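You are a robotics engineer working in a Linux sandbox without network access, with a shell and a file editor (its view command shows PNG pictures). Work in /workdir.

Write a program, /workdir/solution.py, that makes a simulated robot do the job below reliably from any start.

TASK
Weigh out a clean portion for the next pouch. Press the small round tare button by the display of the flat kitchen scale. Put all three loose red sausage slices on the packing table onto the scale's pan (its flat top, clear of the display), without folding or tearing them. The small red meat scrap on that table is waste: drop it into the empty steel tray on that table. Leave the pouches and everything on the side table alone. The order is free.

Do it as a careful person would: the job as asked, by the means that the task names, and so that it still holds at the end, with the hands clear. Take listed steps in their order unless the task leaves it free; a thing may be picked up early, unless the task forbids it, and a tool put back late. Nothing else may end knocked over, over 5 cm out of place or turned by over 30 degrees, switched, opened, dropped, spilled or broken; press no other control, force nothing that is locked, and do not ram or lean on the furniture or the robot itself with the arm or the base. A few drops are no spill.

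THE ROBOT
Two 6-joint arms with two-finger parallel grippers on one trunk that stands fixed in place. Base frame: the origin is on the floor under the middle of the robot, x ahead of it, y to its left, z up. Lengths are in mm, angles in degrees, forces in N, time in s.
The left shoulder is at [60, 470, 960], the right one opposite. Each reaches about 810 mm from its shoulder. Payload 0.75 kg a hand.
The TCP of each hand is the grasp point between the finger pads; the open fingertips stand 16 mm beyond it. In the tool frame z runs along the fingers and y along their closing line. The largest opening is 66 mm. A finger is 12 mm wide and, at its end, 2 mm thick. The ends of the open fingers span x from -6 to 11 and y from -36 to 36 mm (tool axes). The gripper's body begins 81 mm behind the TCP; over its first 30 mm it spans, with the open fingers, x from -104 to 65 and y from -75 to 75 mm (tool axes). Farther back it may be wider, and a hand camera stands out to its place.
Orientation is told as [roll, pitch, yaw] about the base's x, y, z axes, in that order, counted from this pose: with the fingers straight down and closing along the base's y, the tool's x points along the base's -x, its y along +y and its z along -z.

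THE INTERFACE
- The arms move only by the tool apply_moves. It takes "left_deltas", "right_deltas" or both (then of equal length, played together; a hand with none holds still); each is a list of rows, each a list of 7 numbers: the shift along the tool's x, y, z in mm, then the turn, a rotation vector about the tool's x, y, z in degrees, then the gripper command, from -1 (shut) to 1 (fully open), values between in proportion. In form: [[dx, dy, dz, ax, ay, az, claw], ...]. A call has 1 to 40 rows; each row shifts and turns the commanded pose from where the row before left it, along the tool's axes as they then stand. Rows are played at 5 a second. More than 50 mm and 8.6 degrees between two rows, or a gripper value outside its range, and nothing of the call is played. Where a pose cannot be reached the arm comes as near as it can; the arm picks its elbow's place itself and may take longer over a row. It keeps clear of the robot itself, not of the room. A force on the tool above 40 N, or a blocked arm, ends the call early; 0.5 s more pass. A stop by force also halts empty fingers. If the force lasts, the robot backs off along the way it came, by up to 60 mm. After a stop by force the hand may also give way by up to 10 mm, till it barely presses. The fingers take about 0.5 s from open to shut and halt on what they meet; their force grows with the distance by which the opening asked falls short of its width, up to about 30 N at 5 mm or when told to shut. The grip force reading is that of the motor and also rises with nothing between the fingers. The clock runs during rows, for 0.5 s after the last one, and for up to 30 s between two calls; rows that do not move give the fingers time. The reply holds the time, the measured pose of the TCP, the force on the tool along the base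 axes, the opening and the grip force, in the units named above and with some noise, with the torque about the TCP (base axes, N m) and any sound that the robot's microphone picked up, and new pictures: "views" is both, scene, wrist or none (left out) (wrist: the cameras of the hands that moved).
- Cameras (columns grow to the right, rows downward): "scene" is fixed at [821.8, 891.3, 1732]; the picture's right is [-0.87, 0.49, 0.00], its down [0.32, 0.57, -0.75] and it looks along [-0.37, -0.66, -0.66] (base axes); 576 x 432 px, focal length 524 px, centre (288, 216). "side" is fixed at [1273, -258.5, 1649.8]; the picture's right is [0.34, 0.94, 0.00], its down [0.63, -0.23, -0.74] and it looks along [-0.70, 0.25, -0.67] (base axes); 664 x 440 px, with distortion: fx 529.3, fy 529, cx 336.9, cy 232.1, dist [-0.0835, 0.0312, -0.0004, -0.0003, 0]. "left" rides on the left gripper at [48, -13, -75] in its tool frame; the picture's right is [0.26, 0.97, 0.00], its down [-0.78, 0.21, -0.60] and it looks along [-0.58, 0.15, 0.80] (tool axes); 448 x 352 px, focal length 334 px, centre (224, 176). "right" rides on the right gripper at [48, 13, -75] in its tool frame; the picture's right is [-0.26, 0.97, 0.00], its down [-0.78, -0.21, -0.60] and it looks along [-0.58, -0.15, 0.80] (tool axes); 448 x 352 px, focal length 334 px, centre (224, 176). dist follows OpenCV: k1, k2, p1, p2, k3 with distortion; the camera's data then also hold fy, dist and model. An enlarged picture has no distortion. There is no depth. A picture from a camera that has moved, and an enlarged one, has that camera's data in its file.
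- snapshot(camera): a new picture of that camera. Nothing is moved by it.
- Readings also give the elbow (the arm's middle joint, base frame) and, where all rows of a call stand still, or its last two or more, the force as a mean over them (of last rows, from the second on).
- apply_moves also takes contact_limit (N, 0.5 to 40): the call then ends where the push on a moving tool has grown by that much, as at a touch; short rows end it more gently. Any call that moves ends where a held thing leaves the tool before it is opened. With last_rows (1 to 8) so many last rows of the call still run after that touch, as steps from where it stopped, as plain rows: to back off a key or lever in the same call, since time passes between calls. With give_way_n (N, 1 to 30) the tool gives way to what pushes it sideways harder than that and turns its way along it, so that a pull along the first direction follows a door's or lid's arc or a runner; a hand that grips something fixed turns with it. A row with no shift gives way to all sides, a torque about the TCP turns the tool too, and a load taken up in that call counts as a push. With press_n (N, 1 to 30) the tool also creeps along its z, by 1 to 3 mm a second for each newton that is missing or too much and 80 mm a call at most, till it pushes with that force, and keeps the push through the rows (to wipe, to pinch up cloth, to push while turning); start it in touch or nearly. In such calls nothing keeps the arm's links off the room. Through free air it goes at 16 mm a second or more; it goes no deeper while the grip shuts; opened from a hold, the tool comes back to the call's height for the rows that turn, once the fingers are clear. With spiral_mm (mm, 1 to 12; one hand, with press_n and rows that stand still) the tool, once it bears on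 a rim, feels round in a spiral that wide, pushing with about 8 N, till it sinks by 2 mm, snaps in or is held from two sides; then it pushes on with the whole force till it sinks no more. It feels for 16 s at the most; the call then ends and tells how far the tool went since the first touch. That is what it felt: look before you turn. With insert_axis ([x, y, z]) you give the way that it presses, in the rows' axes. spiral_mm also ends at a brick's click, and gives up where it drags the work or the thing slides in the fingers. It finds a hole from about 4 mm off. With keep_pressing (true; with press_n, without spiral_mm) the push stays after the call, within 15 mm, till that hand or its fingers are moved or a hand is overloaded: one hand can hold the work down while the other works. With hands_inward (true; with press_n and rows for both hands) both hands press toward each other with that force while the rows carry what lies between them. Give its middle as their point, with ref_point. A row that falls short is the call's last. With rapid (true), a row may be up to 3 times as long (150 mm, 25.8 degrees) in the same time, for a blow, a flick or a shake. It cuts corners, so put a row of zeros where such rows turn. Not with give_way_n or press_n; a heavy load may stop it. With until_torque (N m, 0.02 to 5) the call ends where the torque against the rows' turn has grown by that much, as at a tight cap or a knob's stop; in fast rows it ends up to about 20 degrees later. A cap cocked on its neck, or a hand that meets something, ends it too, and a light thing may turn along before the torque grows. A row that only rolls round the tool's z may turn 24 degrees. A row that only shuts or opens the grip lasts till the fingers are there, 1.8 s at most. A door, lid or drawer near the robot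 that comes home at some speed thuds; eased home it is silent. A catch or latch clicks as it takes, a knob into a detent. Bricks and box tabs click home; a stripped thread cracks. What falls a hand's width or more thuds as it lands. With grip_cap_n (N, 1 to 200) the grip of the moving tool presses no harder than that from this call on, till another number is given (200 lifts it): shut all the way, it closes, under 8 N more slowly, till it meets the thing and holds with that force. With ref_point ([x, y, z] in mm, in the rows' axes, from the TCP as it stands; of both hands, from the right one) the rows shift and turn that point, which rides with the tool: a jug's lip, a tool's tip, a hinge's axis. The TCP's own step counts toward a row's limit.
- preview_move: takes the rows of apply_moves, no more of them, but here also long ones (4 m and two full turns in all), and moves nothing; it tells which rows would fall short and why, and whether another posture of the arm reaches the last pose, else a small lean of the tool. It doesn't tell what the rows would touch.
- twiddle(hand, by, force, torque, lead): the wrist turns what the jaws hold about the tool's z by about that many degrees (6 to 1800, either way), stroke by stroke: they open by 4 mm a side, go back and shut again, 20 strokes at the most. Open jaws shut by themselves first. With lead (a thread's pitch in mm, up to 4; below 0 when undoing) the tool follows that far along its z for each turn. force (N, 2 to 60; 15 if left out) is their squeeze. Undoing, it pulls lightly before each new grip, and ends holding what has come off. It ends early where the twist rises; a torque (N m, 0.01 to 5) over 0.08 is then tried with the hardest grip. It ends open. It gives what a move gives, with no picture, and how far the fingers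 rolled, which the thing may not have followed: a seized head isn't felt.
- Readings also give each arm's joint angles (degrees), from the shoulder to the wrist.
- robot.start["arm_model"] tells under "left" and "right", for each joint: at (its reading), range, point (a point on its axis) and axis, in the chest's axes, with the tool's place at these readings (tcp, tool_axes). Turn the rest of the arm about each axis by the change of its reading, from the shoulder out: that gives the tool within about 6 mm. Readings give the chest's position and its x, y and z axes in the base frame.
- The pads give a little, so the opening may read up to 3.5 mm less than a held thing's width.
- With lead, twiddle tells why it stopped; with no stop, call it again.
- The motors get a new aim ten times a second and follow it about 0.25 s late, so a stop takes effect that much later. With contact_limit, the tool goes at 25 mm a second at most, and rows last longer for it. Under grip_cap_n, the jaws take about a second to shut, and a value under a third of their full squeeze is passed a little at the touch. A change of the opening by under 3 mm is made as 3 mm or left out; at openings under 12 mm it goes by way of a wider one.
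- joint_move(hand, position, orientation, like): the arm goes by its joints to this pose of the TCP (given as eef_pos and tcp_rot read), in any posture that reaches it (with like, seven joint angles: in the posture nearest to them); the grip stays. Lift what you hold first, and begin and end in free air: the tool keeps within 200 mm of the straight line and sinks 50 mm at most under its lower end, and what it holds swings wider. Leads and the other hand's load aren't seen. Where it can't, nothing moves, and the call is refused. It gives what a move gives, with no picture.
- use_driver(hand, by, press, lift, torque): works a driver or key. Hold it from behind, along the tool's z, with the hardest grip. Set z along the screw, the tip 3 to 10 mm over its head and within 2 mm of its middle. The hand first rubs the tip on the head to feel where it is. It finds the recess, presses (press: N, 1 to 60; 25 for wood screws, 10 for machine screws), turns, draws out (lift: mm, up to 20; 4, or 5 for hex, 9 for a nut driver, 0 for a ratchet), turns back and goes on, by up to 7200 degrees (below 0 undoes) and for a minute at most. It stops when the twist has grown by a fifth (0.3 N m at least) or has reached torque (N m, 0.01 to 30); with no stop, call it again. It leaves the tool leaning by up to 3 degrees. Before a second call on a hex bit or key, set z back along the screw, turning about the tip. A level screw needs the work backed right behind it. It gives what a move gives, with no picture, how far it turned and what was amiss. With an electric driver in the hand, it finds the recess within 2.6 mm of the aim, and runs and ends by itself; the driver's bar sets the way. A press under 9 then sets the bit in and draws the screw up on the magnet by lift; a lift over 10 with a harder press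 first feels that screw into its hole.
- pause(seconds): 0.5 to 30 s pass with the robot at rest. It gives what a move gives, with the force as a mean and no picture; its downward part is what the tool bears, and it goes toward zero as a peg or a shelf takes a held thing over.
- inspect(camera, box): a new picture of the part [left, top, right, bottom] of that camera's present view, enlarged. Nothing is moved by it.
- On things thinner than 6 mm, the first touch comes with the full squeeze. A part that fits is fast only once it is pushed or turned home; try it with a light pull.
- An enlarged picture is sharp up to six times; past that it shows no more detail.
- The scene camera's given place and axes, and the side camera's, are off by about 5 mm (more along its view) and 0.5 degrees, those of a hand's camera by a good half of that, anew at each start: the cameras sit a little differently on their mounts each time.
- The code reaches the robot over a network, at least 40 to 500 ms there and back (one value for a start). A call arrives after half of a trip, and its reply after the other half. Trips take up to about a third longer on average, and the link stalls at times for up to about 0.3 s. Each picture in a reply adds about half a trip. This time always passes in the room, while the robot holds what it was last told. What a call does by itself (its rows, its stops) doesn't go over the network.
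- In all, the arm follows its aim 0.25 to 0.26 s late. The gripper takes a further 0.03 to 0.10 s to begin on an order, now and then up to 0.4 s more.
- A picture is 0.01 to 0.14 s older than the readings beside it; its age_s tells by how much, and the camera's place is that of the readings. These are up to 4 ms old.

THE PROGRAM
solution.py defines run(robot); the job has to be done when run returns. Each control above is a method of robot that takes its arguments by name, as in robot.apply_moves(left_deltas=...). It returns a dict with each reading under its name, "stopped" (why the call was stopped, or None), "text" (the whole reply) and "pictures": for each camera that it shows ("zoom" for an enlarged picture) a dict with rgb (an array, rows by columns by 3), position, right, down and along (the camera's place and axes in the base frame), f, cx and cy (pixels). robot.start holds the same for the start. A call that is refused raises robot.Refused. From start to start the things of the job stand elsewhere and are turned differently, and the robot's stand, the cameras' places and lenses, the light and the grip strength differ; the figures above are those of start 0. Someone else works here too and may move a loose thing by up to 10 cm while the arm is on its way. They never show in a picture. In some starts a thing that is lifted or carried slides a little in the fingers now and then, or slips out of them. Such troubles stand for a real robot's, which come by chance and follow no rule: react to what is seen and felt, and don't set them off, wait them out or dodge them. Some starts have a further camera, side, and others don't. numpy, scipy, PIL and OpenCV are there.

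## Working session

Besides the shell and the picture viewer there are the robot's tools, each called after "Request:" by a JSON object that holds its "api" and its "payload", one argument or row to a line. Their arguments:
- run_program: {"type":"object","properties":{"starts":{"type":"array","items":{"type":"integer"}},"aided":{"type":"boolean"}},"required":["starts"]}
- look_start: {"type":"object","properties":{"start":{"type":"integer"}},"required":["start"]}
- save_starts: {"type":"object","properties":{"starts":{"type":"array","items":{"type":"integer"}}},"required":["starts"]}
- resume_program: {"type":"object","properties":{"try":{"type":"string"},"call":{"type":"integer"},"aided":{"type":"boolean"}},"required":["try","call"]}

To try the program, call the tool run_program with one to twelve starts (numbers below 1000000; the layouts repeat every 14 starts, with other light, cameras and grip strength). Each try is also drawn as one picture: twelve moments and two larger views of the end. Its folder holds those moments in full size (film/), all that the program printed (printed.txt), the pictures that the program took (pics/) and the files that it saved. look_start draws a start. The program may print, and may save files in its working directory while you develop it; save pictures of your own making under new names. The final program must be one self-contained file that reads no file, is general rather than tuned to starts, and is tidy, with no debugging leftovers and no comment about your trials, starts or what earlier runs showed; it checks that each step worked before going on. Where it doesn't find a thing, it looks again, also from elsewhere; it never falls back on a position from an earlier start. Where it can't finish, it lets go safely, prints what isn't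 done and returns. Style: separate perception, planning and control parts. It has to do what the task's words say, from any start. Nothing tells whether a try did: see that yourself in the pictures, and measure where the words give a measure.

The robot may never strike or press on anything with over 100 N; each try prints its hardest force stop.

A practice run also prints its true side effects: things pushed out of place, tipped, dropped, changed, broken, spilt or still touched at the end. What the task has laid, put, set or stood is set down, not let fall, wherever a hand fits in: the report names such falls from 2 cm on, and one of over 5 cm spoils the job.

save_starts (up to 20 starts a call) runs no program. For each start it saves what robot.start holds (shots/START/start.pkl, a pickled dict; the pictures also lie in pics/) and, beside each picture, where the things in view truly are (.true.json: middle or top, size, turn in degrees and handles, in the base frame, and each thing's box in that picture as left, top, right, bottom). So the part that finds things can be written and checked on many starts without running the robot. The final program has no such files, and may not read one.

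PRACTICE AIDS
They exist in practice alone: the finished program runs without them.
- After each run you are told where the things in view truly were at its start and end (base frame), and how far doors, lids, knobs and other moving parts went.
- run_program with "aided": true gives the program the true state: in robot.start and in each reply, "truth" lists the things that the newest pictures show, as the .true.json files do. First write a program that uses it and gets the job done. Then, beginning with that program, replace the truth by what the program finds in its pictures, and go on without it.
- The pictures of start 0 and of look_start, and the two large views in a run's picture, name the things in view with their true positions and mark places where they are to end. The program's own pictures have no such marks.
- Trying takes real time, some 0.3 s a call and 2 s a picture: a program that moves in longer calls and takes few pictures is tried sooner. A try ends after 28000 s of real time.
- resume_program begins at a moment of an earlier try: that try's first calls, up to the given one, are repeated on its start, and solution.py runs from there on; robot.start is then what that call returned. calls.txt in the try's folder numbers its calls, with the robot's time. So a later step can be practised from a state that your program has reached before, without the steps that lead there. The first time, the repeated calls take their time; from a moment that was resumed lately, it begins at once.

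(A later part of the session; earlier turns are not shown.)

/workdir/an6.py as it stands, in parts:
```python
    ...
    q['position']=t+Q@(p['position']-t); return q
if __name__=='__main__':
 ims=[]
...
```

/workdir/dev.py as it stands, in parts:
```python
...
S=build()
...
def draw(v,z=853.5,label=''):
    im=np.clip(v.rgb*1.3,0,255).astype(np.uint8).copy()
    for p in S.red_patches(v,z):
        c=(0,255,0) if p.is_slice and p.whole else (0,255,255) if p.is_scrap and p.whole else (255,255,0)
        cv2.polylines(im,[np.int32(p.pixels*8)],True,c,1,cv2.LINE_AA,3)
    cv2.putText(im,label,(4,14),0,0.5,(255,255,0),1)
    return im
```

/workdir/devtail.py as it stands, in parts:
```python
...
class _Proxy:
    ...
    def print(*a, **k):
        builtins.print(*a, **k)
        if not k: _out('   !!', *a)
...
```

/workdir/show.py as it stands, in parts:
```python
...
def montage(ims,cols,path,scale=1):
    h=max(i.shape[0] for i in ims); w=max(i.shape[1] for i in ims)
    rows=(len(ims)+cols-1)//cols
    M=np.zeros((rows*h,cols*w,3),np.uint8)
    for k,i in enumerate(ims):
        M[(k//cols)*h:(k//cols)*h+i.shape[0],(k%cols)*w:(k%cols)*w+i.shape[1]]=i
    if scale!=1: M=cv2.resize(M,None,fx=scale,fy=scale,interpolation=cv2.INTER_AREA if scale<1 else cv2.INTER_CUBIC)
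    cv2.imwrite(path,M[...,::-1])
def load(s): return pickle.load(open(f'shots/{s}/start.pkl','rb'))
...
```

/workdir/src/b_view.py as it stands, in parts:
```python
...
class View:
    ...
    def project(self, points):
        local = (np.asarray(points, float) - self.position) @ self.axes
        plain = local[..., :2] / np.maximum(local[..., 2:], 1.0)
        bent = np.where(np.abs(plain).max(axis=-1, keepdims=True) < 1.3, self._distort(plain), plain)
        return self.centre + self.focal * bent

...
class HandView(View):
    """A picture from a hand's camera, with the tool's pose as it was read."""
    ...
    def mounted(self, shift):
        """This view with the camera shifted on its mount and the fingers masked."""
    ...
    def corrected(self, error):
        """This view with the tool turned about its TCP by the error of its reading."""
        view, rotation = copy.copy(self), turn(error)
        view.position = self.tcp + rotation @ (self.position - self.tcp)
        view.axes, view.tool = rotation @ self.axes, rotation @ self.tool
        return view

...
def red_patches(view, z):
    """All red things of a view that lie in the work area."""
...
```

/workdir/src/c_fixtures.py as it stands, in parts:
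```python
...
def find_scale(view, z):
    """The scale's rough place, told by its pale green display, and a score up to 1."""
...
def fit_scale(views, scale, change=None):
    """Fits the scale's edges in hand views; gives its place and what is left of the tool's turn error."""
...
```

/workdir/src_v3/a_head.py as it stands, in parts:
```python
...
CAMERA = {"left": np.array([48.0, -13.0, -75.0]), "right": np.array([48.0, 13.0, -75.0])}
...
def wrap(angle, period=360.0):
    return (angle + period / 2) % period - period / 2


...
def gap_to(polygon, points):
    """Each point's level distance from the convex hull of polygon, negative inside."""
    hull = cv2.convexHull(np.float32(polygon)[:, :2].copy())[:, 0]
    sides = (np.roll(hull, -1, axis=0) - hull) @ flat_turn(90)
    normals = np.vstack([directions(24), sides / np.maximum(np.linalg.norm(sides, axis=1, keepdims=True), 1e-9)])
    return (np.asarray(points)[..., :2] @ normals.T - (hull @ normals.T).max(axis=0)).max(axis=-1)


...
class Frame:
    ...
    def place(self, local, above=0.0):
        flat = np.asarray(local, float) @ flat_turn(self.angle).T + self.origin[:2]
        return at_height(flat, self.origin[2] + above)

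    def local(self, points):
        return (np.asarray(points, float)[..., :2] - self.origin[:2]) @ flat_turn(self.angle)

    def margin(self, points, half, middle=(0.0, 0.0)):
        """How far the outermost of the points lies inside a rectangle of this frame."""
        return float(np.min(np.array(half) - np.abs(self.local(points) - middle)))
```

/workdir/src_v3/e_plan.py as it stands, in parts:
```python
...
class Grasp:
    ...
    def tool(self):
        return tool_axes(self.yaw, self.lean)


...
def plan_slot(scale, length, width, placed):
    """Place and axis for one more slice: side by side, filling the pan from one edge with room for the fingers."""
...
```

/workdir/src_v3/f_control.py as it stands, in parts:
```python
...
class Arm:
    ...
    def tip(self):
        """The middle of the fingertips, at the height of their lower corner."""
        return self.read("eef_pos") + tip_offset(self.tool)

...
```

Request:
{"api": "run_program", "payload": {
  "starts": [105,106,107,108,109,110,111],
  "aided": false
}}

```text
start 105: the program ran to its end; ended at 453 s after 375 calls; force stops 0; side effects: none; picture: runs/021_start105/film.png
truly, at the start (base frame, mm): kitchen scale tare button middle [631.0, 335.0, 869.0], slid to -0.0 (shut 0.0, open 2.0); loose sausage slice middle [388.0, 240.0, 855.0]; kitchen scale pan top [527.0, 280.0, 868.0], turned 90.0 degrees; loose sausage slice middle [389.0, 320.0, 854.0]; loose sausage slice middle [360.0, 390.0, 853.0]; sausage scrap middle [409.0, -196.0, 852.0], turned -134.0 degrees; steel tray middle [584.0, -239.0, 870.0], turned 169.0 degrees; slice of the part-filled pouch middle [400.0, -61.0, 861.0]; slice of the part-filled pouch middle [426.0, -46.0, 862.0]; part-filled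 pouch middle [418.0, -18.0, 861.0]; slice of the part-filled pouch middle [428.0, -28.0, 854.0]; slice of the part-filled pouch middle [445.0, -25.0, 862.0]; slice of the part-filled pouch middle [451.0, -5.0, 854.0]; slice of the part-filled pouch middle [462.0, -1.0, 861.0]; sealed sausage pack middle [598.0, 758.0, 865.0], turned -173.0 degrees; sealed sausage pack middle [595.0, 845.0, 894.0], turned 4.0 degrees
truly, at the end (base frame, mm): kitchen scale tare button middle [631.0, 335.0, 869.0], slid to -0.0 (shut 0.0, open 2.0); loose sausage slice middle [520.0, 238.0, 873.0]; kitchen scale pan top [527.0, 280.0, 868.0], turned 90.0 degrees; loose sausage slice middle [522.0, 284.0, 872.0]; loose sausage slice middle [523.0, 323.0, 871.0]; sausage scrap middle [549.0, -237.0, 858.0], turned 27.0 degrees; steel tray middle [584.0, -239.0, 870.0], turned 169.0 degrees; slice of the part-filled pouch middle [400.0, -61.0, 861.0]; slice of the part-filled pouch middle [426.0, -46.0, 862.0]; part-filled pouch middle [418.0, -18.0, 861.0]; slice of the part-filled pouch middle [428.0, -28.0, 854.0]; slice of the part-filled pouch middle [445.0, -25.0, 862.0]; slice of the part-filled pouch middle [462.0, -1.0, 861.0]; sealed sausage pack middle [598.0, 758.0, 865.0], turned -173.0 degrees; sealed sausage pack middle [595.0, 845.0, 894.0], turned 4.0 degrees; top pouch of the fan middle [494.0, 502.0, 852.0]
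truly, parts that move: kitchen scale tare button slides from 0 (shut) to 2 (open) mm: -0 at the start, -0 to 2 on the way, -0 at the end
slices: the slice is not in the fingers
slices: the thing is not where it was seen
scrap: the move was stopped: stopped in row 1 (right hand): the held thing left the tool; the commanded pose is now the measured one
scrap: the thing is not where it was seen
Done: tared, three slices on the pan, scrap in the tray.

start 106: the program ran to its end; ended at 284 s after 258 calls; force stops 0; side effects: none; picture: runs/021_start106/film.png
truly, at the start (base frame, mm): kitchen scale tare button middle [631.0, 335.0, 869.0], slid to -0.0 (shut 0.0, open 2.0); loose sausage slice middle [388.0, 240.0, 855.0]; kitchen scale pan top [527.0, 280.0, 868.0], turned 90.0 degrees; loose sausage slice middle [389.0, 320.0, 854.0]; loose sausage slice middle [360.0, 390.0, 853.0]; sausage scrap middle [334.0, -157.0, 852.0], turned -154.0 degrees; steel tray middle [617.0, -242.0, 870.0], turned 10.0 degrees; slice of the part-filled pouch middle [400.0, -61.0, 861.0]; slice of the part-filled pouch middle [426.0, -46.0, 862.0]; part-filled pouch middle [418.0, -18.0, 861.0]; slice of the part-filled pouch middle [428.0, -28.0, 854.0]; slice of the part-filled pouch middle [445.0, -25.0, 862.0]; slice of the part-filled pouch middle [462.0, -1.0, 861.0]; sealed sausage pack middle [595.0, 845.0, 894.0], turned 4.0 degrees; sealed sausage pack middle [598.0, 758.0, 865.0], turned -173.0 degrees; top pouch of the fan middle [494.0, 502.0, 852.0]
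truly, at the end (base frame, mm): kitchen scale tare button middle [631.0, 335.0, 869.0], slid to -0.0 (shut 0.0, open 2.0); loose sausage slice middle [521.0, 239.0, 873.0]; kitchen scale pan top [527.0, 280.0, 868.0], turned 90.0 degrees; loose sausage slice middle [525.0, 288.0, 872.0]; loose sausage slice middle [520.0, 342.0, 871.0]; sausage scrap middle [585.0, -264.0, 857.0], turned -154.0 degrees; steel tray middle [617.0, -242.0, 870.0], turned 10.0 degrees; slice of the part-filled pouch middle [400.0, -61.0, 861.0]; slice of the part-filled pouch middle [426.0, -46.0, 862.0]; part-filled pouch middle [418.0, -18.0, 861.0]; slice of the part-filled pouch middle [428.0, -28.0, 854.0]; slice of the part-filled pouch middle [445.0, -25.0, 862.0]; slice of the part-filled pouch middle [462.0, -1.0, 861.0]; sealed sausage pack middle [595.0, 845.0, 894.0], turned 4.0 degrees; sealed sausage pack middle [598.0, 758.0, 865.0], turned -173.0 degrees; sealed sausage pack middle [669.0, 802.0, 950.0], turned -2.0 degrees
truly, parts that move: kitchen scale tare button slides from 0 (shut) to 2 (open) mm: -0 at the start, -0 to 2 on the way, -0 at the end
Done: tared, three slices on the pan, scrap in the tray.

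start 107: the program ran to its end; ended at 284 s after 280 calls; force stops 0; side effects: none; picture: runs/021_start107/film.png
truly, at the start (base frame, mm): kitchen scale tare button middle [631.0, 335.0, 869.0], slid to -0.0 (shut 0.0, open 2.0); loose sausage slice middle [388.0, 240.0, 855.0]; kitchen scale pan top [527.0, 280.0, 868.0], turned 90.0 degrees; loose sausage slice middle [389.0, 320.0, 854.0]; loose sausage slice middle [360.0, 390.0, 853.0]; sausage scrap middle [378.0, -177.0, 852.0], turned -99.0 degrees; steel tray middle [592.0, -256.0, 870.0], turned 10.0 degrees; slice of the part-filled pouch middle [400.0, -61.0, 861.0]; slice of the part-filled pouch middle [407.0, -54.0, 854.0]; slice of the part-filled pouch middle [426.0, -46.0, 862.0]; part-filled pouch middle [418.0, -18.0, 861.0]; slice of the part-filled pouch middle [428.0, -28.0, 854.0]; slice of the part-filled pouch middle [445.0, -25.0, 862.0]; slice of the part-filled pouch middle [462.0, -1.0, 861.0]; slice of the part-filled pouch middle [451.0, -4.0, 854.0]; kitchen scale middle [545.0, 280.0, 859.0], turned 90.0 degrees
truly, at the end (base frame, mm): kitchen scale tare button middle [631.0, 335.0, 869.0], slid to -0.0 (shut 0.0, open 2.0); loose sausage slice middle [522.0, 237.0, 873.0]; kitchen scale pan top [527.0, 280.0, 868.0], turned 90.0 degrees; loose sausage slice middle [524.0, 284.0, 872.0]; loose sausage slice middle [523.0, 325.0, 871.0]; sausage scrap middle [564.0, -283.0, 857.0], turned -166.0 degrees; steel tray middle [592.0, -256.0, 870.0], turned 10.0 degrees; slice of the part-filled pouch middle [400.0, -61.0, 861.0]; slice of the part-filled pouch middle [426.0, -46.0, 862.0]; part-filled pouch middle [418.0, -18.0, 861.0]; slice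 of the part-filled pouch middle [445.0, -25.0, 862.0]; slice of the part-filled pouch middle [462.0, -1.0, 861.0]; slice of the part-filled pouch middle [451.0, -4.0, 854.0]; kitchen scale middle [545.0, 280.0, 859.0], turned 90.0 degrees
truly, parts that move: kitchen scale tare button slides from 0 (shut) to 2 (open) mm: -0 at the start, -0 to 2 on the way, -0 at the end
slices: the move was stopped: stopped in row 1 (left hand): the held thing left the tool; the commanded pose is now the measured one
Done: tared, three slices on the pan, scrap in the tray.

start 108: the program ran to its end; ended at 257 s after 247 calls; force stops 0; side effects: none; picture: runs/021_start108/film.png
truly, at the start (base frame, mm): kitchen scale tare button middle [631.0, 335.0, 869.0], slid to -0.0 (shut 0.0, open 2.0); loose sausage slice middle [388.0, 240.0, 855.0]; kitchen scale pan top [527.0, 280.0, 868.0], turned 90.0 degrees; loose sausage slice middle [389.0, 320.0, 854.0]; loose sausage slice middle [360.0, 390.0, 853.0]; sausage scrap middle [379.0, -289.0, 852.0], turned -131.0 degrees; steel tray middle [540.0, -225.0, 870.0], turned 0.0 degrees; slice of the part-filled pouch middle [400.0, -61.0, 861.0]; slice of the part-filled pouch middle [407.0, -54.0, 854.0]; slice of the part-filled pouch middle [426.0, -46.0, 862.0]; part-filled pouch middle [418.0, -18.0, 861.0]; slice of the part-filled pouch middle [428.0, -28.0, 854.0]; slice of the part-filled pouch middle [445.0, -25.0, 862.0]; slice of the part-filled pouch middle [462.0, -1.0, 861.0]; sealed sausage pack middle [598.0, 758.0, 865.0], turned -173.0 degrees; sealed sausage pack middle [595.0, 845.0, 894.0], turned 4.0 degrees
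truly, at the end (base frame, mm): kitchen scale tare button middle [631.0, 335.0, 869.0], slid to -0.0 (shut 0.0, open 2.0); loose sausage slice middle [519.0, 236.0, 873.0]; kitchen scale pan top [527.0, 280.0, 868.0], turned 90.0 degrees; loose sausage slice middle [522.0, 282.0, 872.0]; loose sausage slice middle [524.0, 323.0, 871.0]; sausage scrap middle [506.0, -237.0, 857.0], turned -162.0 degrees; steel tray middle [540.0, -225.0, 870.0], turned 0.0 degrees; slice of the part-filled pouch middle [400.0, -61.0, 861.0]; slice of the part-filled pouch middle [407.0, -54.0, 854.0]; slice of the part-filled pouch middle [426.0, -46.0, 862.0]; part-filled pouch middle [418.0, -18.0, 861.0]; slice of the part-filled pouch middle [428.0, -28.0, 854.0]; slice of the part-filled pouch middle [445.0, -25.0, 862.0]; slice of the part-filled pouch middle [462.0, -1.0, 861.0]; sealed sausage pack middle [598.0, 758.0, 865.0], turned -173.0 degrees; sealed sausage pack middle [595.0, 845.0, 894.0], turned 4.0 degrees
truly, parts that move: kitchen scale tare button slides from 0 (shut) to 2 (open) mm: -0 at the start, -0 to 2 on the way, -0 at the end
Done: tared, three slices on the pan, scrap in the tray.

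start 109: the program ran to its end; ended at 361 s after 304 calls; force stops 0; side effects: none; picture: runs/021_start109/film.png
truly, at the start (base frame, mm): kitchen scale tare button middle [681.0, 285.0, 869.0], slid to -0.0 (shut 0.0, open 2.0); loose sausage slice middle [438.0, 190.0, 855.0]; kitchen scale pan top [577.0, 230.0, 868.0], turned 90.0 degrees; loose sausage slice middle [439.0, 270.0, 854.0]; loose sausage slice middle [410.0, 340.0, 853.0]; sausage scrap middle [367.0, -269.0, 852.0], turned -123.0 degrees; steel tray middle [640.0, -307.0, 870.0], turned -19.0 degrees; slice of the part-filled pouch middle [450.0, -111.0, 861.0]; slice of the part-filled pouch middle [476.0, -96.0, 862.0]; part-filled pouch middle [468.0, -68.0, 861.0]; slice of the part-filled pouch middle [495.0, -75.0, 862.0]; slice of the part-filled pouch middle [512.0, -51.0, 861.0]; sealed sausage pack middle [645.0, 795.0, 894.0], turned 4.0 degrees; sealed sausage pack middle [648.0, 708.0, 865.0], turned -173.0 degrees; slice of the filled pouch middle [440.0, 1006.0, 863.0]; slice of the filled pouch middle [443.0, 1017.0, 872.0]
truly, at the end (base frame, mm): kitchen scale tare button middle [681.0, 285.0, 869.0], slid to -0.0 (shut 0.0, open 2.0); loose sausage slice middle [568.0, 180.0, 873.0]; kitchen scale pan top [577.0, 230.0, 868.0], turned 90.0 degrees; loose sausage slice middle [570.0, 226.0, 872.0]; loose sausage slice middle [570.0, 271.0, 871.0]; sausage scrap middle [599.0, -299.0, 857.0], turned -167.0 degrees; steel tray middle [640.0, -307.0, 870.0], turned -19.0 degrees; slice of the part-filled pouch middle [450.0, -111.0, 861.0]; slice of the part-filled pouch middle [476.0, -96.0, 862.0]; part-filled pouch middle [468.0, -68.0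, 861.0]; slice of the part-filled pouch middle [495.0, -75.0, 862.0]; slice of the part-filled pouch middle [512.0, -51.0, 861.0]; sealed sausage pack middle [645.0, 795.0, 894.0], turned 4.0 degrees; sealed sausage pack middle [648.0, 708.0, 865.0], turned -173.0 degrees; slice of the filled pouch middle [440.0, 1006.0, 863.0]; slice of the filled pouch middle [443.0, 1017.0, 872.0]
truly, parts that move: kitchen scale tare button slides from 0 (shut) to 2 (open) mm: -0 at the start, -0 to 2 on the way, -0 at the end
scrap: the scrap is not in the fingers
Done: tared, three slices on the pan, scrap in the tray.

start 110: the program ran to its end; ended at 289 s after 259 calls; force stops 0; side effects: none; picture: runs/021_start110/film.png
truly, at the start (base frame, mm): kitchen scale tare button middle [631.0, 285.0, 869.0], slid to -0.0 (shut 0.0, open 2.0); loose sausage slice middle [388.0, 190.0, 855.0]; kitchen scale pan top [527.0, 230.0, 868.0], turned 90.0 degrees; loose sausage slice middle [389.0, 270.0, 854.0]; loose sausage slice middle [360.0, 340.0, 853.0]; sausage scrap middle [343.0, -333.0, 852.0], turned -105.0 degrees; steel tray middle [608.0, -311.0, 870.0], turned 171.0 degrees; slice of the part-filled pouch middle [400.0, -111.0, 861.0]; slice of the part-filled pouch middle [426.0, -96.0, 862.0]; part-filled pouch middle [418.0, -68.0, 861.0]; slice of the part-filled pouch middle [428.0, -78.0, 854.0]; slice of the part-filled pouch middle [445.0, -75.0, 862.0]; slice of the part-filled pouch middle [451.0, -54.0, 854.0]; slice of the part-filled pouch middle [462.0, -51.0, 861.0]; sealed sausage pack middle [595.0, 795.0, 894.0], turned 4.0 degrees; sealed sausage pack middle [598.0, 708.0, 865.0], turned -173.0 degrees
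truly, at the end (base frame, mm): kitchen scale tare button middle [631.0, 285.0, 869.0], slid to -0.0 (shut 0.0, open 2.0); loose sausage slice middle [520.0, 190.0, 873.0]; kitchen scale pan top [527.0, 230.0, 868.0], turned 90.0 degrees; loose sausage slice middle [524.0, 234.0, 872.0]; loose sausage slice middle [526.0, 278.0, 871.0]; sausage scrap middle [582.0, -301.0, 857.0], turned -164.0 degrees; steel tray middle [608.0, -311.0, 870.0], turned 171.0 degrees; slice of the part-filled pouch middle [400.0, -111.0, 861.0]; slice of the part-filled pouch middle [426.0, -96.0, 862.0]; part-filled pouch middle [418.0, -68.0, 861.0]; slice of the part-filled pouch middle [428.0, -78.0, 854.0]; slice of the part-filled pouch middle [445.0, -75.0, 862.0]; slice of the part-filled pouch middle [451.0, -54.0, 854.0]; slice of the part-filled pouch middle [462.0, -51.0, 861.0]; sealed sausage pack middle [595.0, 795.0, 894.0], turned 4.0 degrees; sealed sausage pack middle [598.0, 708.0, 865.0], turned -173.0 degrees
truly, parts that move: kitchen scale tare button slides from 0 (shut) to 2 (open) mm: -0 at the start, -0 to 2 on the way, -0 at the end
Done: tared, three slices on the pan, scrap in the tray.

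start 111: the program ran to its end; ended at 327 s after 250 calls; force stops 0; side effects: none; picture: runs/021_start111/film.png
truly, at the start (base frame, mm): kitchen scale tare button middle [631.0, 335.0, 869.0], slid to -0.0 (shut 0.0, open 2.0); loose sausage slice middle [388.0, 240.0, 855.0]; kitchen scale pan top [527.0, 280.0, 868.0], turned 90.0 degrees; loose sausage slice middle [389.0, 320.0, 854.0]; loose sausage slice middle [360.0, 390.0, 853.0]; sausage scrap middle [358.0, -261.0, 852.0], turned 44.0 degrees; steel tray middle [613.0, -256.0, 870.0], turned 161.0 degrees; slice of the part-filled pouch middle [400.0, -61.0, 861.0]; slice of the part-filled pouch middle [407.0, -54.0, 854.0]; slice of the part-filled pouch middle [426.0, -46.0, 862.0]; part-filled pouch middle [418.0, -18.0, 861.0]; slice of the part-filled pouch middle [428.0, -28.0, 854.0]; slice of the part-filled pouch middle [445.0, -25.0, 862.0]; slice of the part-filled pouch middle [462.0, -1.0, 861.0]; sealed sausage pack middle [598.0, 758.0, 865.0], turned -173.0 degrees; sealed sausage pack middle [595.0, 845.0, 894.0], turned 4.0 degrees
truly, at the end (base frame, mm): kitchen scale tare button middle [631.0, 335.0, 869.0], slid to -0.0 (shut 0.0, open 2.0); loose sausage slice middle [520.0, 240.0, 873.0]; kitchen scale pan top [527.0, 280.0, 868.0], turned 90.0 degrees; loose sausage slice middle [517.0, 285.0, 872.0]; loose sausage slice middle [522.0, 324.0, 871.0]; sausage scrap middle [576.0, -261.0, 857.0], turned 31.0 degrees; steel tray middle [613.0, -256.0, 870.0], turned 161.0 degrees; slice of the part-filled pouch middle [400.0, -61.0, 861.0]; slice of the part-filled pouch middle [407.0, -54.0, 854.0]; slice of the part-filled pouch middle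 [426.0, -46.0, 862.0]; part-filled pouch middle [418.0, -18.0, 861.0]; slice of the part-filled pouch middle [428.0, -28.0, 854.0]; slice of the part-filled pouch middle [445.0, -25.0, 862.0]; slice of the part-filled pouch middle [462.0, -1.0, 861.0]; sealed sausage pack middle [598.0, 758.0, 865.0], turned -173.0 degrees; sealed sausage pack middle [595.0, 845.0, 894.0], turned 4.0 degrees
truly, parts that move: kitchen scale tare button slides from 0 (shut) to 2 (open) mm: -0 at the start, -0 to 2 on the way, -0 at the end
Done: tared, three slices on the pan, scrap in the tray.
```

View /workdir/runs/020_start104/film.png

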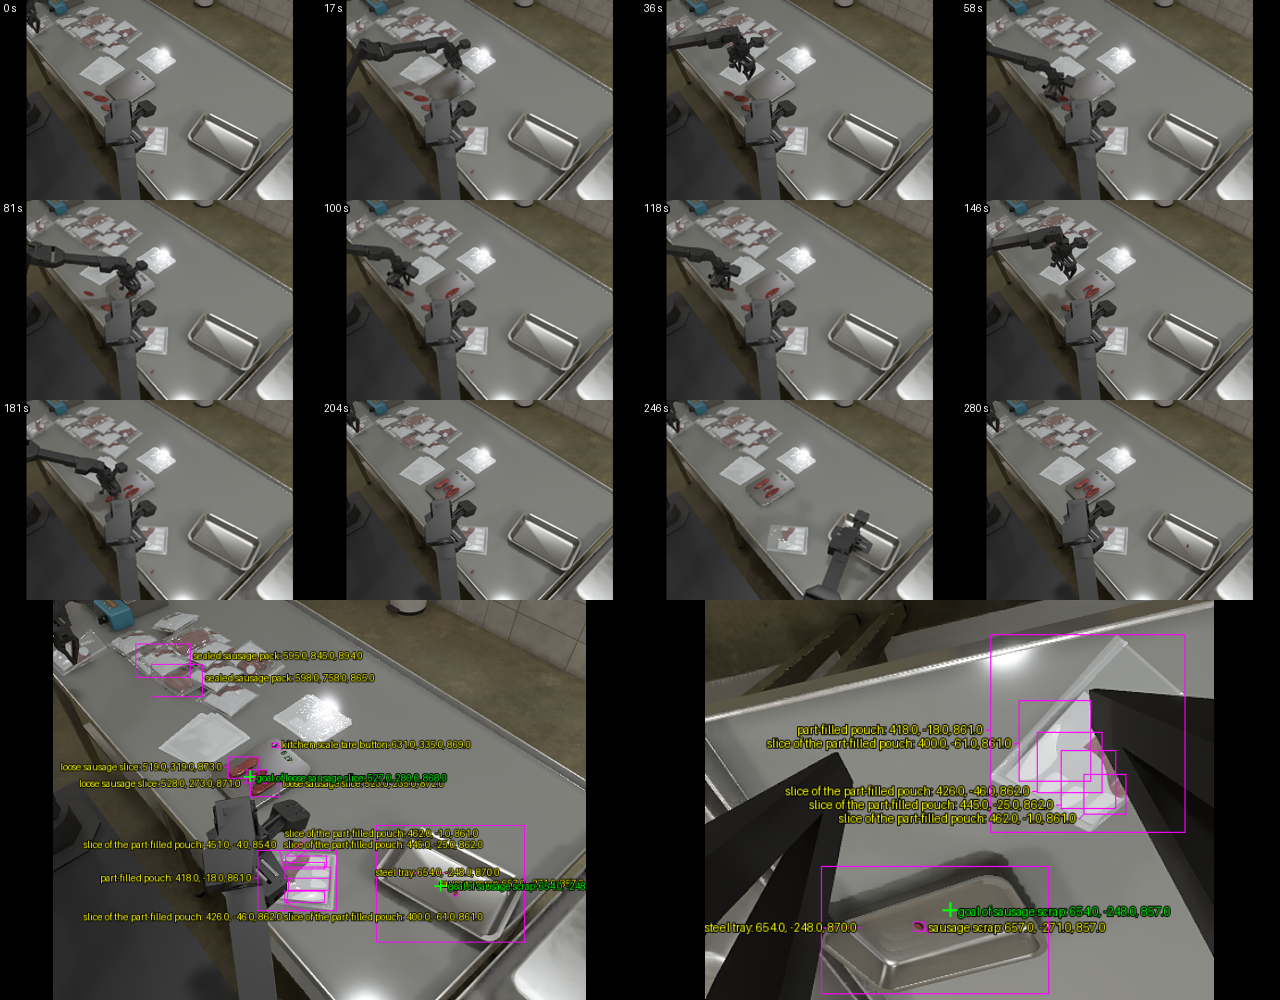

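```bash
cd /workdir; ls runs/021_start106/pics | tail -8; f=$(ls runs/021_start106/pics/*left.json | tail -1); cat $f; echo; tail -12 runs/021_start106/calls.txt | cut -c1-260; cat show.py | head -30
```

```text
280_scene.json
280_scene.png
281_side.json
281_side.png
284_right.json
284_right.png
289_left.json
289_left.png
{"position": [374.0, 238.3, 1133.7], "right": [-0.2669, 0.9612, 0.0704], "down": [0.7653, 0.167, 0.6216], "along": [0.5857, 0.2198, -0.7802], "f": 333.7, "cx": 224.0, "cy": 176.0, "age_s": 0.105}
247 263.7 s apply_moves
248 263.8 s snapshot
249 264.7 s snapshot
250 266.8 s apply_moves
251 268.5 s apply_moves
252 269.7 s apply_moves
253 272.8 s apply_moves
254 273.8 s apply_moves
255 277.8 s apply_moves
256 278.6 s apply_moves
257 283.4 s apply_moves
258 284.3 s apply_moves
import pickle,json,numpy as np,cv2,sys,glob
def montage(ims,cols,path,scale=1):
    h=max(i.shape[0] for i in ims); w=max(i.shape[1] for i in ims)
    rows=(len(ims)+cols-1)//cols
    M=np.zeros((rows*h,cols*w,3),np.uint8)
    for k,i in enumerate(ims):
        M[(k//cols)*h:(k//cols)*h+i.shape[0],(k%cols)*w:(k%cols)*w+i.shape[1]]=i
    if scale!=1: M=cv2.resize(M,None,fx=scale,fy=scale,interpolation=cv2.INTER_AREA if scale<1 else cv2.INTER_CUBIC)
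    cv2.imwrite(path,M[...,::-1])
def load(s): return pickle.load(open(f'shots/{s}/start.pkl','rb'))
def truth(s): return json.load(open(f'shots/{s}/pics/000_scene.true.json'))['things']
from devlib import *
def ortho(p,c,half,z,res):
    g=np.arange(-half,half,res)+res/2
    X,Y=np.meshgrid(c[0]+g,c[1]-g)
    uv=proj(p,np.stack([X,Y,np.full_like(X,z)],-1)).astype(np.float32)-0.5
    return cv2.remap(p['rgb'],uv[...,0],uv[...,1],cv2.INTER_CUBIC)
def log(r): return pickle.load(open(f'runs/{r}/log.pkl','rb'))
```

```bash
cd /workdir && cat > margins2.py <<'EOF'
"""slices' margins on the pan in the last left picture of a clean run"""
from dev import *
import re
A=np.array([[0.26,0.97,0],[-0.78,0.21,-0.60],[-0.58,0.15,0.80]]).T
U,_,Vt=np.linalg.svd(A); A=U@Vt
def pic_view(f):
    p=json.load(open(f)); p['rgb']=cv2.imread(f[:-4]+'png')[...,::-1]
    ax=np.array([p['right'],p['down'],p['along']]).T; tool=ax@A.T
    return S.HandView(p,np.array(p['position'])-tool@S.CAMERA['left'],tool,66.).mounted(np.zeros(3))
if __name__=='__main__':
  ims=[]
  for r in sorted(sys.argv[1:],key=lambda r:int(r.split('start')[1])):
    f=sorted(glob.glob(r+'/pics/*left.json'))[-1]
    v=pic_view(f)
    sc,score=S.find_scale(v,868.); sc,ch=S.fit_scale([v],sc); v=v.corrected(ch)
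    ps=[p for p in S.red_patches(v,sc.origin[2]+3.5) if p.length>42 and sc.margin(p.centre,S.SCALE_HALF)>0]
    ps.sort(key=lambda p:sc.local(p.centre)[1])
    print(r[5:],' | '.join(f'{(sc.local(p.centre)-S.PAN_AT).round()} {p.length:.0f}x{p.width:.0f} a{S.wrap(p.angle-sc.angle,180):.0f} m{sc.margin(p.hull,S.PAN_HALF,S.PAN_AT):.1f}' for p in ps),'gaps',[round(float(S.gap_to(a.hull,b.hull).min()),1) for a,b in zip(ps,ps[1:])])
    im=draw(v,sc.origin[2]+3.5,'')
    cv2.polylines(im,[np.int32(v.project(sc.place(np.array(S.PAN_AT)+np.array(S.PAN_HALF)*[[1,1],[1,-1],[-1,-1],[-1,1]])))],True,(255,0,255),1)
    c=v.project(sc.origin).astype(int); x0=max(0,c[0]-125); y0=max(0,c[1]-125)
    im=im[y0:y0+250,x0:x0+250].copy(); cv2.putText(im,r[5:],(4,14),0,0.5,(255,255,0),1)
    ims.append(im)
  montage(ims,5,'v/a.png',1.4)
EOF
python3 margins2.py runs/020_start* runs/021_start*
```

```text
020_start98 [ -3. -40.] 96x33 a1 m16.3 | [-2.  4.] 90x30 a3 m23.4 | [-0. 44.] 59x23 a-0 m18.0 gaps [13.4, 12.1]
020_start99 [  2. -37.] 96x33 a4 m18.1 | [-3. 12.] 90x30 a1 m22.2 | [-6. 54.] 61x22 a2 m8.1 gaps [16.8, 15.4]
020_start100 [ -2. -42.] 95x32 a-2 m14.3 | [-3.  4.] 88x31 a1 m23.5 | [-3. 47.] 60x23 a0 m15.3 gaps [14.5, 15.8]
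020_start101 [ -3. -43.] 96x32 a1 m13.8 | [-1.  5.] 88x32 a1 m24.9 | [-0. 47.] 59x23 a0 m14.4 gaps [16.6, 14.8]
020_start102 [ -3. -39.] 95x33 a-1 m17.5 | [-1. 10.] 89x31 a1 m25.1 | [-1. 54.] 60x22 a-0 m8.4 gaps [18.8, 16.0]
020_start103 [ -5. -45.] 95x33 a-1 m10.7 | [ 1. -2.] 88x31 a-0 m25.1 | [ 1. 42.] 59x23 a-0 m20.1 gaps [13.2, 15.6]
020_start104 [ -1. -46.] 88x31 a-0 m11.8 | [ 2. -7.] 59x23 a-1 m39.0 | [-5. 40.] 98x33 a3 m16.1 gaps [12.0, 19.1]
021_start105 [ -4. -42.] 95x33 a1 m13.4 | [-3.  4.] 89x32 a2 m23.0 | [-3. 44.] 61x23 a-1 m17.7 gaps [14.7, 12.0]
021_start106 [ -3. -42.] 96x32 a1 m14.0 | [-0.  7.] 89x31 a-1 m25.2 | [-5. 62.] 60x23 a1 m-0.6 gaps [18.2, 27.9]
021_start107 [ -1. -44.] 95x33 a-1 m12.3 | [-1.  4.] 90x30 a0 m24.9 | [-3. 46.] 59x23 a0 m16.0 gaps [17.4, 15.3]
021_start108 [ -4. -45.] 94x33 a-2 m10.6 | [-3.  1.] 87x31 a-1 m23.4 | [-1. 43.] 60x23 a0 m18.7 gaps [15.5, 14.9]
021_start109 [  2. -52.] 92x33 a-3 m3.8 | [ 1. -5.] 85x31 a-0 m25.9 | [ 1. 41.] 57x23 a-0 m20.7 gaps [15.5, 19.2]
021_start110 [ -3. -41.] 96x32 a0 m15.8 | [-1.  4.] 89x31 a-1 m24.8 | [ 1. 49.] 59x23 a-1 m13.2 gaps [13.3, 17.1]
021_start111 [ -3. -40.] 95x33 a-1 m15.8 | [-8.  4.] 88x32 a2 m18.0 | [-4. 45.] 60x23 a0 m16.9 gaps [13.5, 13.1]
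```

View /workdir/v/a.png

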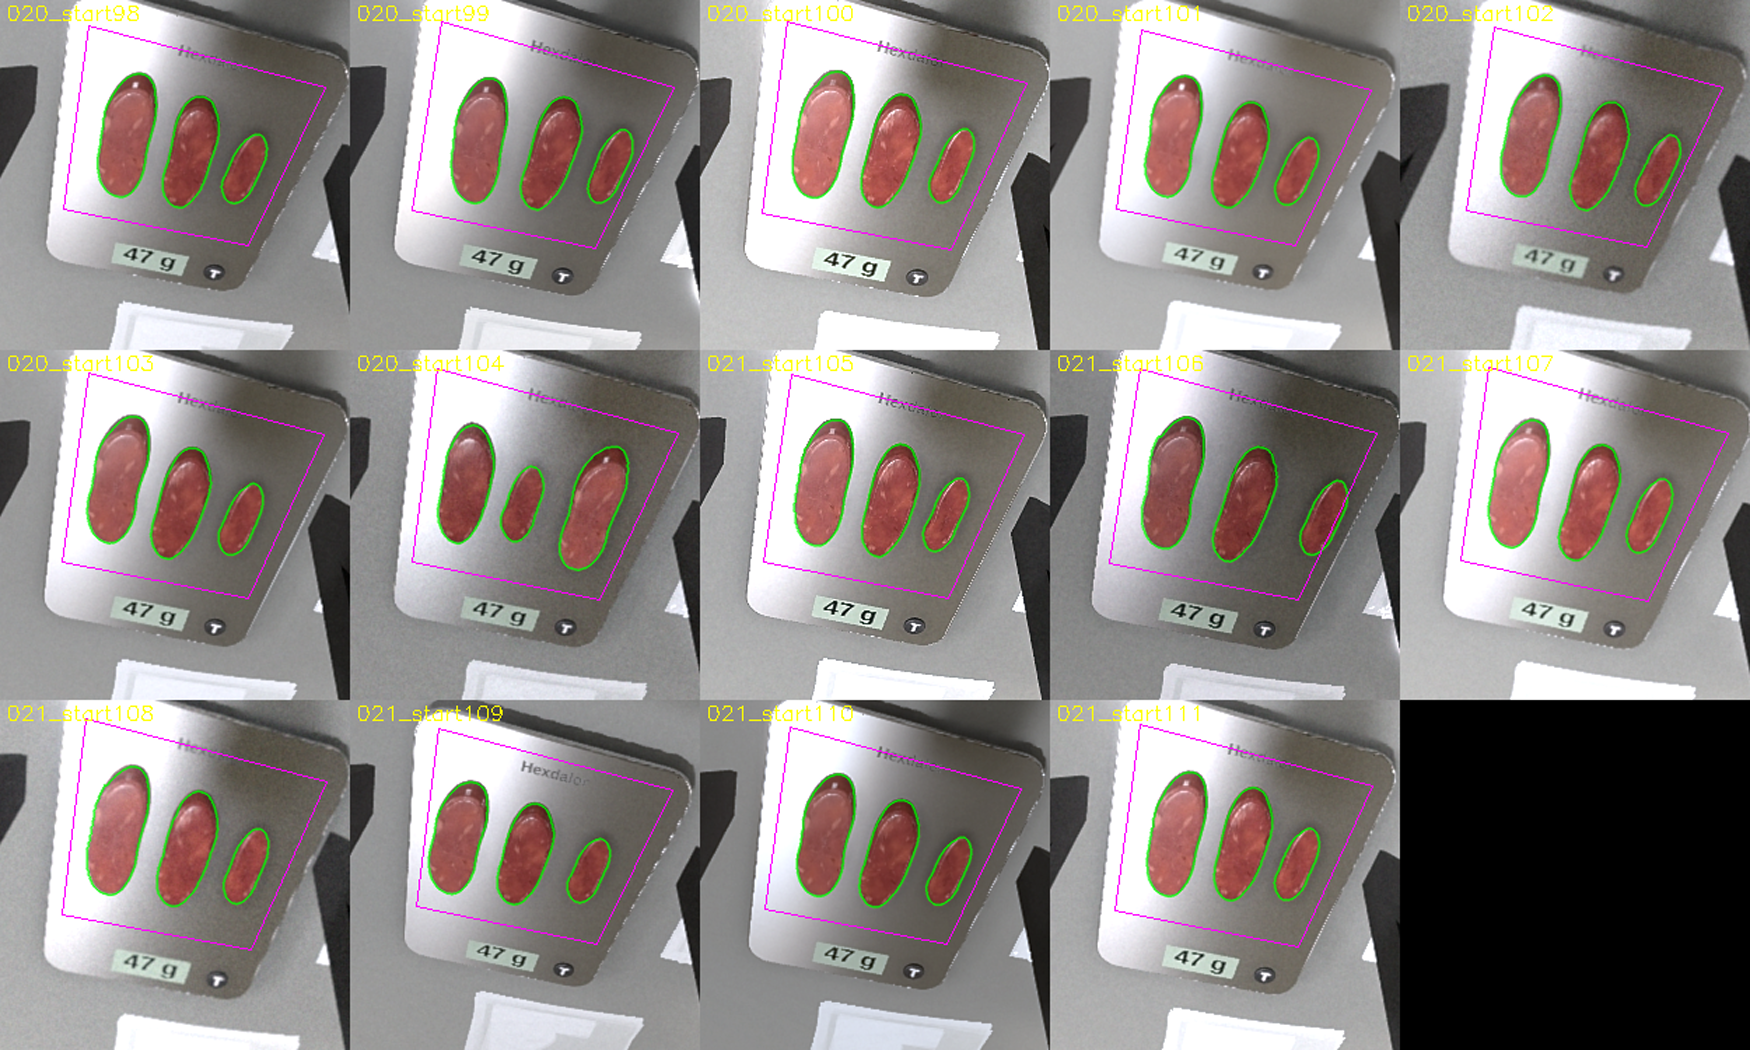

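```bash
cd /workdir && python3 - <<'EOF'
from show import *
fs=sorted(glob.glob('runs/021_start106/pics/*left.png'))
print(len(fs))
ims=[]
for f in fs[-17:-1]:
    im=cv2.imread(f)[...,::-1].copy(); p=json.load(open(f[:-3]+'json'))
    cv2.putText(im,f.split('/')[-1]+' '+str(np.round(p['position'])),(4,14),0,0.5,(255,255,0),1); ims.append(im)
montage(ims,4,'v/a.png',0.9)
EOF
```

```text
36
```

View /workdir/v/a.png

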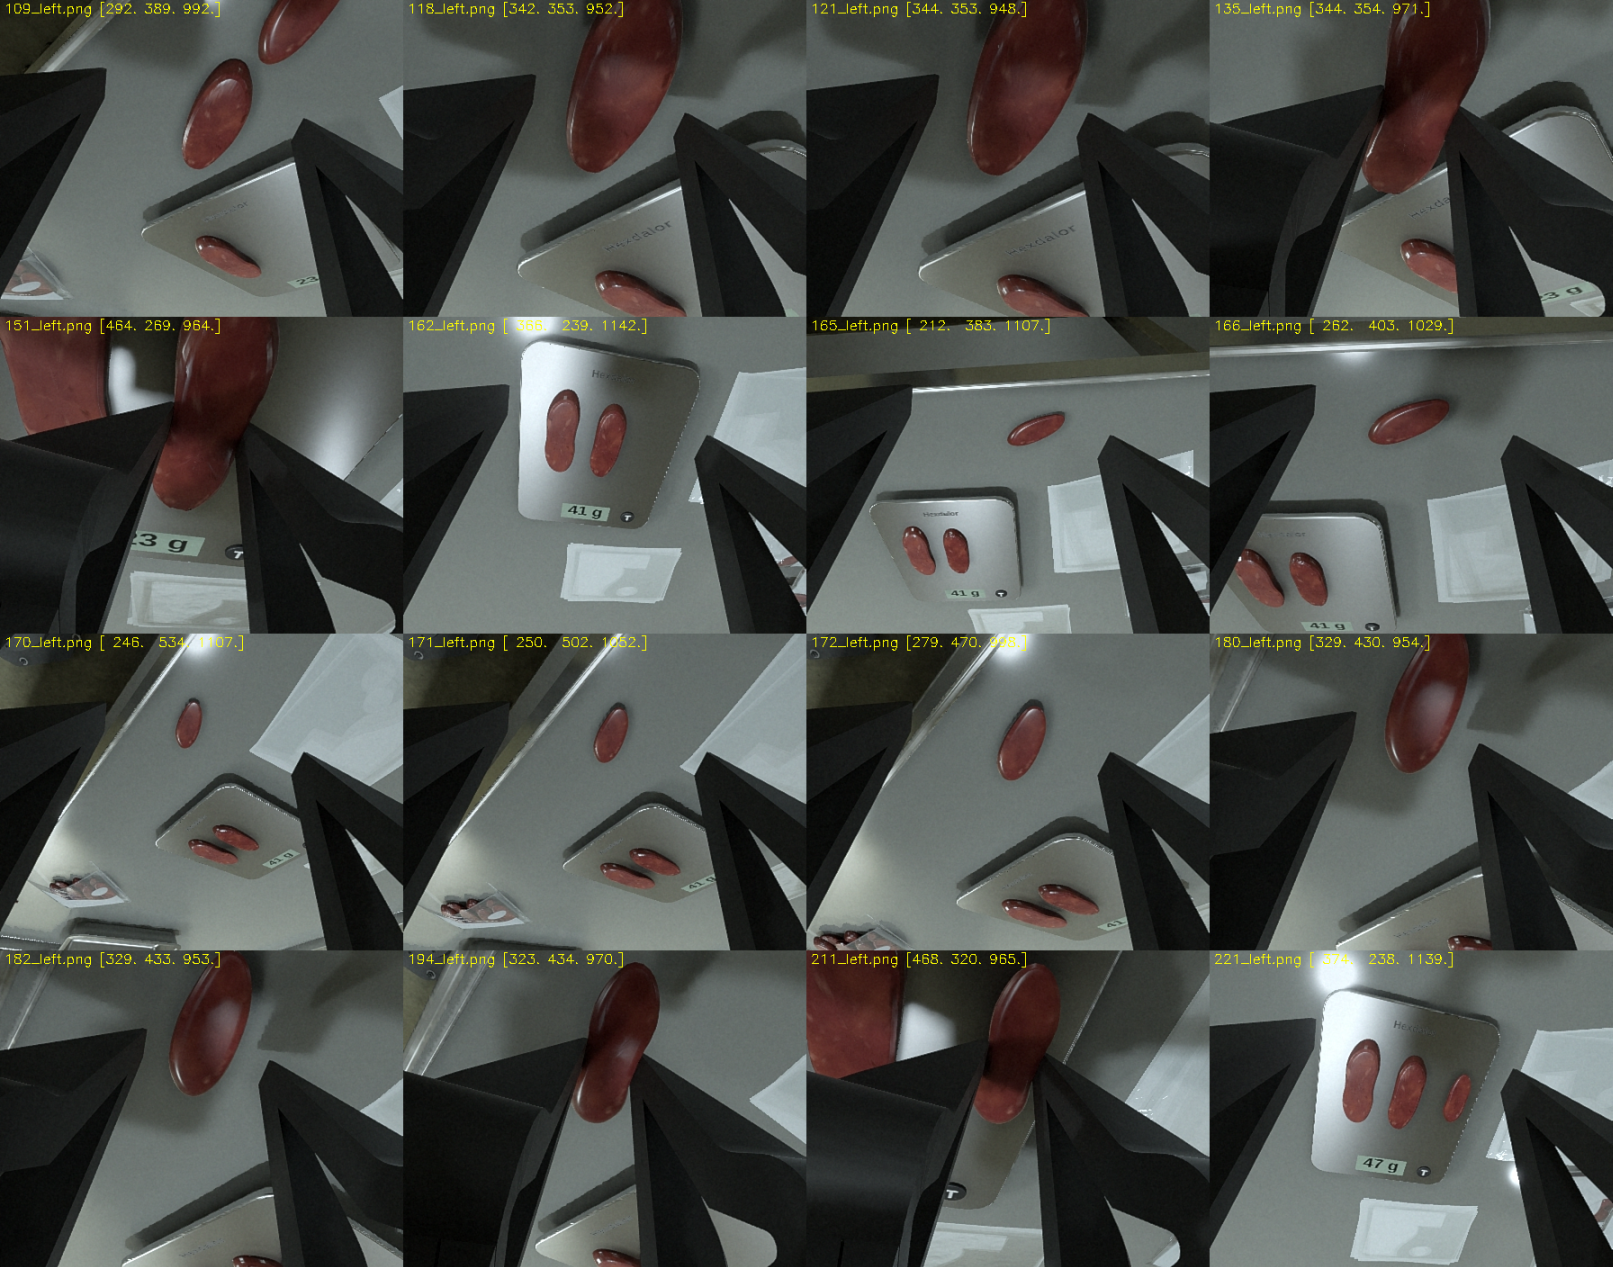

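```bash
cd /workdir && cat > t_slot.py <<'EOF'
from margins2 import *
for r in sys.argv[1:]:
    fs=sorted(glob.glob(r+'/pics/*left.json'))
    out=[]
    for f in fs:
        v=pic_view(f); tip=v.tcp+v.tool@S.TIP
        if v.position[2]>1100 and 330<v.position[0]<470 and v.position[1]<260:
            try:
                sc,score=S.find_scale(v,868.); sc,ch=S.fit_scale([v],sc); v2=v.corrected(ch)
            except Exception as e: continue
            ps=[p for p in S.red_patches(v2,sc.origin[2]+3.5) if p.length>42 and sc.margin(p.centre,S.SCALE_HALF)>0]
            lw=[(93,33),(87,32),(58,24),(58,24)][len(ps)]
            slot,ax=S.plan_slot(sc,*lw,ps)
            print(r[5:],f[-13:-10],'scale',sc.origin,round(sc.angle,1),'err',ch,'v',sorted(round(float(sc.local(p.centre)[1])) for p in ps),'next slot',slot[:2],sc.local(slot)-S.PAN_AT)
        elif tip[2]<895 and tip[0]>490: print('      tip read',tip)
EOF
python3 t_slot.py runs/021_start106 runs/020_start99 runs/020_start102 runs/021_start109 runs/020_start98
```

```text
021_start106 003 scale [543.3 286.6 859.2] 360.2 err [-3.6  1.8  0.1] v [] next slot [525.5 241.6] [  0. -45.]
021_start106 036 scale [543.3 287.6 862. ] 360.0 err [-3.5  1.9  0.1] v [] next slot [525.2 242.6] [ -0. -45.]
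      tip read [525.1 238.5 883.5]
021_start106 099 scale [543.1 287.  863. ] 360.2 err [-3.7  2.   0.1] v [-42] next slot [525.1 289. ] [0. 2.]
      tip read [525.  288.5 884.7]
021_start106 162 scale [543.  288.7 863.5] 360.3 err [-3.4  2.1  0.1] v [-42, 7] next slot [524.8 335.6] [ 0. 47.]
      tip read [522.  341.8 882. ]
021_start106 221 scale [542.7 287.5 861.8] 360.3 err [-3.8  2.   0.1] v [-42, 8, 62] next slot [560.5 325.6] [36. 38.]
021_start106 289 scale [542.  289.5 861.5] 359.9 err [-3.   2.2  0.1] v [-42, 7, 62] next slot [560.1 327.5] [36. 38.]
020_start99 003 scale [545.5 277.1 860.1] 359.0 err [-5.4  4.7  0.2] v [] next slot [526.8 232.4] [  0. -45.]
020_start99 034 scale [545.2 277.7 862.7] 358.8 err [-4.5  5.4  0.1] v [] next slot [526.2 233.1] [  0. -45.]
      tip read [531.4 237.4 884.7]
020_start99 095 scale [545.2 276.9 863. ] 358.7 err [-4.6  5.5  0.2] v [-37] next slot [527.4 285.3] [0. 8.]
      tip read [526.9 286.3 884.3]
020_start99 156 scale [543.2 277.8 862.8] 358.4 err [-4.  6.  0.] v [-37, 11] next slot [526.6 328.3] [ 0. 50.]
      tip read [526.3 332.2 881.8]
020_start99 223 scale [541.6 279.2 861.6] 358.5 err [-3.9  6.1  0.2] v [-37, 11, 54] next slot [523.3 267.6] [  0. -12.]
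020_start99 226 scale [541.8 277.2 865.2] 359.0 err [-4.2  6.   0.2] v [-37, 11, 53] next slot [523.6 265.5] [ -0. -12.]
020_start99 286 scale [546.2 276.7 862.8] 358.7 err [-4.4  5.4  0.2] v [-37, 12, 54] next slot [527.9 265.1] [  0. -12.]
020_start102 003 scale [533.7 298.5 860. ] 359.4 err [ 1.5  1.5 -0.1] v [] next slot [515.3 253.7] [  0. -45.]
020_start102 032 scale [545.4 293.4 859.9] 360.3 err [ 0.1 -0.4 -0. ] v [] next slot [527.6 248.3] [ -0. -45.]
      tip read [523.1 245.4 884.2]
020_start102 094 scale [545.1 292.  859.5] 360.5 err [-0.4 -0.3  0. ] v [-39] next slot [527.1 296.9] [-0.  5.]
      tip read [524.  293.2 882.7]
020_start102 154 scale [544.3 290.1 858.8] 360.5 err [-0.9 -0.2  0. ] v [-39, 11] next slot [525.9 340. ] [ 0. 50.]
      tip read [522.3 336.7 883.7]
020_start102 212 scale [544.1 290.7 858.2] 360.3 err [-0.7 -0.1  0. ] v [-39, 11, 54] next slot [526.1 277.6] [  0. -13.]
020_start102 272 scale [545.1 292.6 859.8] 360.4 err [-0.2 -0.3 -0. ] v [-39, 10, 54] next slot [527.2 278.5] [  0. -14.]
021_start109 003 scale [585.6 234.7 859.1] 359.5 err [ 0.3 -2.5 -0.1] v [] next slot [567.2 189.9] [  0. -45.]
021_start109 038 scale [571.3 242.7 859.9] 358.1 err [ 3.2 -0.1 -0.2] v [] next slot [551.8 198.3] [  0. -45.]
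      tip read [569.7 186.6 886. ]
021_start109 101 scale [571.2 240.7 859. ] 358.2 err [ 2.7  0.1 -0.2] v [-52] next slot [553.  233.3] [-0. -8.]
      tip read [570.9 231.3 883.2]
021_start109 162 scale [571.  242.7 859.8] 358.1 err [ 3.2  0.  -0.2] v [-52, -5] next slot [554.1 278.3] [-0. 35.]
      tip read [569.3 276.6 886.1]
021_start109 221 scale [570.2 242.8 857.9] 358.1 err [ 2.9  0.2 -0.2] v [-52, -5, 41] next slot [551.2 214.4] [ -0. -29.]
021_start109 337 scale [570.7 239.5 856.9] 358.4 err [ 2.3  0.2 -0.2] v [-52, -5, 41] next slot [552. 212.] [  0. -28.]
020_start98 003 scale [542.8 229.1 860.8] 361.0 err [-0.7  3.3 -0. ] v [] next slot [525.6 183.8] [  0. -45.]
020_start98 038 scale [539.9 233.1 862.2] 360.5 err [ 0.4  3.7 -0.1] v [] next slot [522.3 188. ] [ -0. -45.]
      tip read [522.1 185.3 883. ]
020_start98 101 scale [540.8 231.3 862.1] 360.6 err [ 0.   3.5 -0. ] v [-40] next slot [522.7 236.1] [-0.  5.]
      tip read [523.3 230.8 885.8]
020_start98 163 scale [540.  232.  862.5] 360.6 err [ 0.1  3.7 -0. ] v [-40, 4] next slot [521.6 275.9] [-0. 44.]
      tip read [524.7 270.2 879.1]
020_start98 228 scale [540.9 231.9 863.8] 360.5 err [ 0.2  3.6 -0. ] v [-40, 4, 44] next slot [522.5 274.7] [-0. 43.]
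020_start98 289 scale [540.7 231.7 861.2] 360.5 err [ 0.2  3.6 -0. ] v [-40, 4, 44] next slot [522.3 275.6] [ 0. 44.]
```

```bash
cd /workdir && python3 - <<'EOF'
from show import *
fs=sorted(glob.glob('runs/021_start105/pics/*left.png')+glob.glob('runs/021_start105/pics/*right.png'))
print(len(fs))
ims=[]
for f in fs[2:]:
    im=cv2.imread(f)[...,::-1].copy()
    cv2.putText(im,f.split('/')[-1][:-4],(4,28),0,1.0,(255,255,0),2); ims.append(im)
montage(ims,10,'v/a.png',0.42)
EOF
```

```text
76
```

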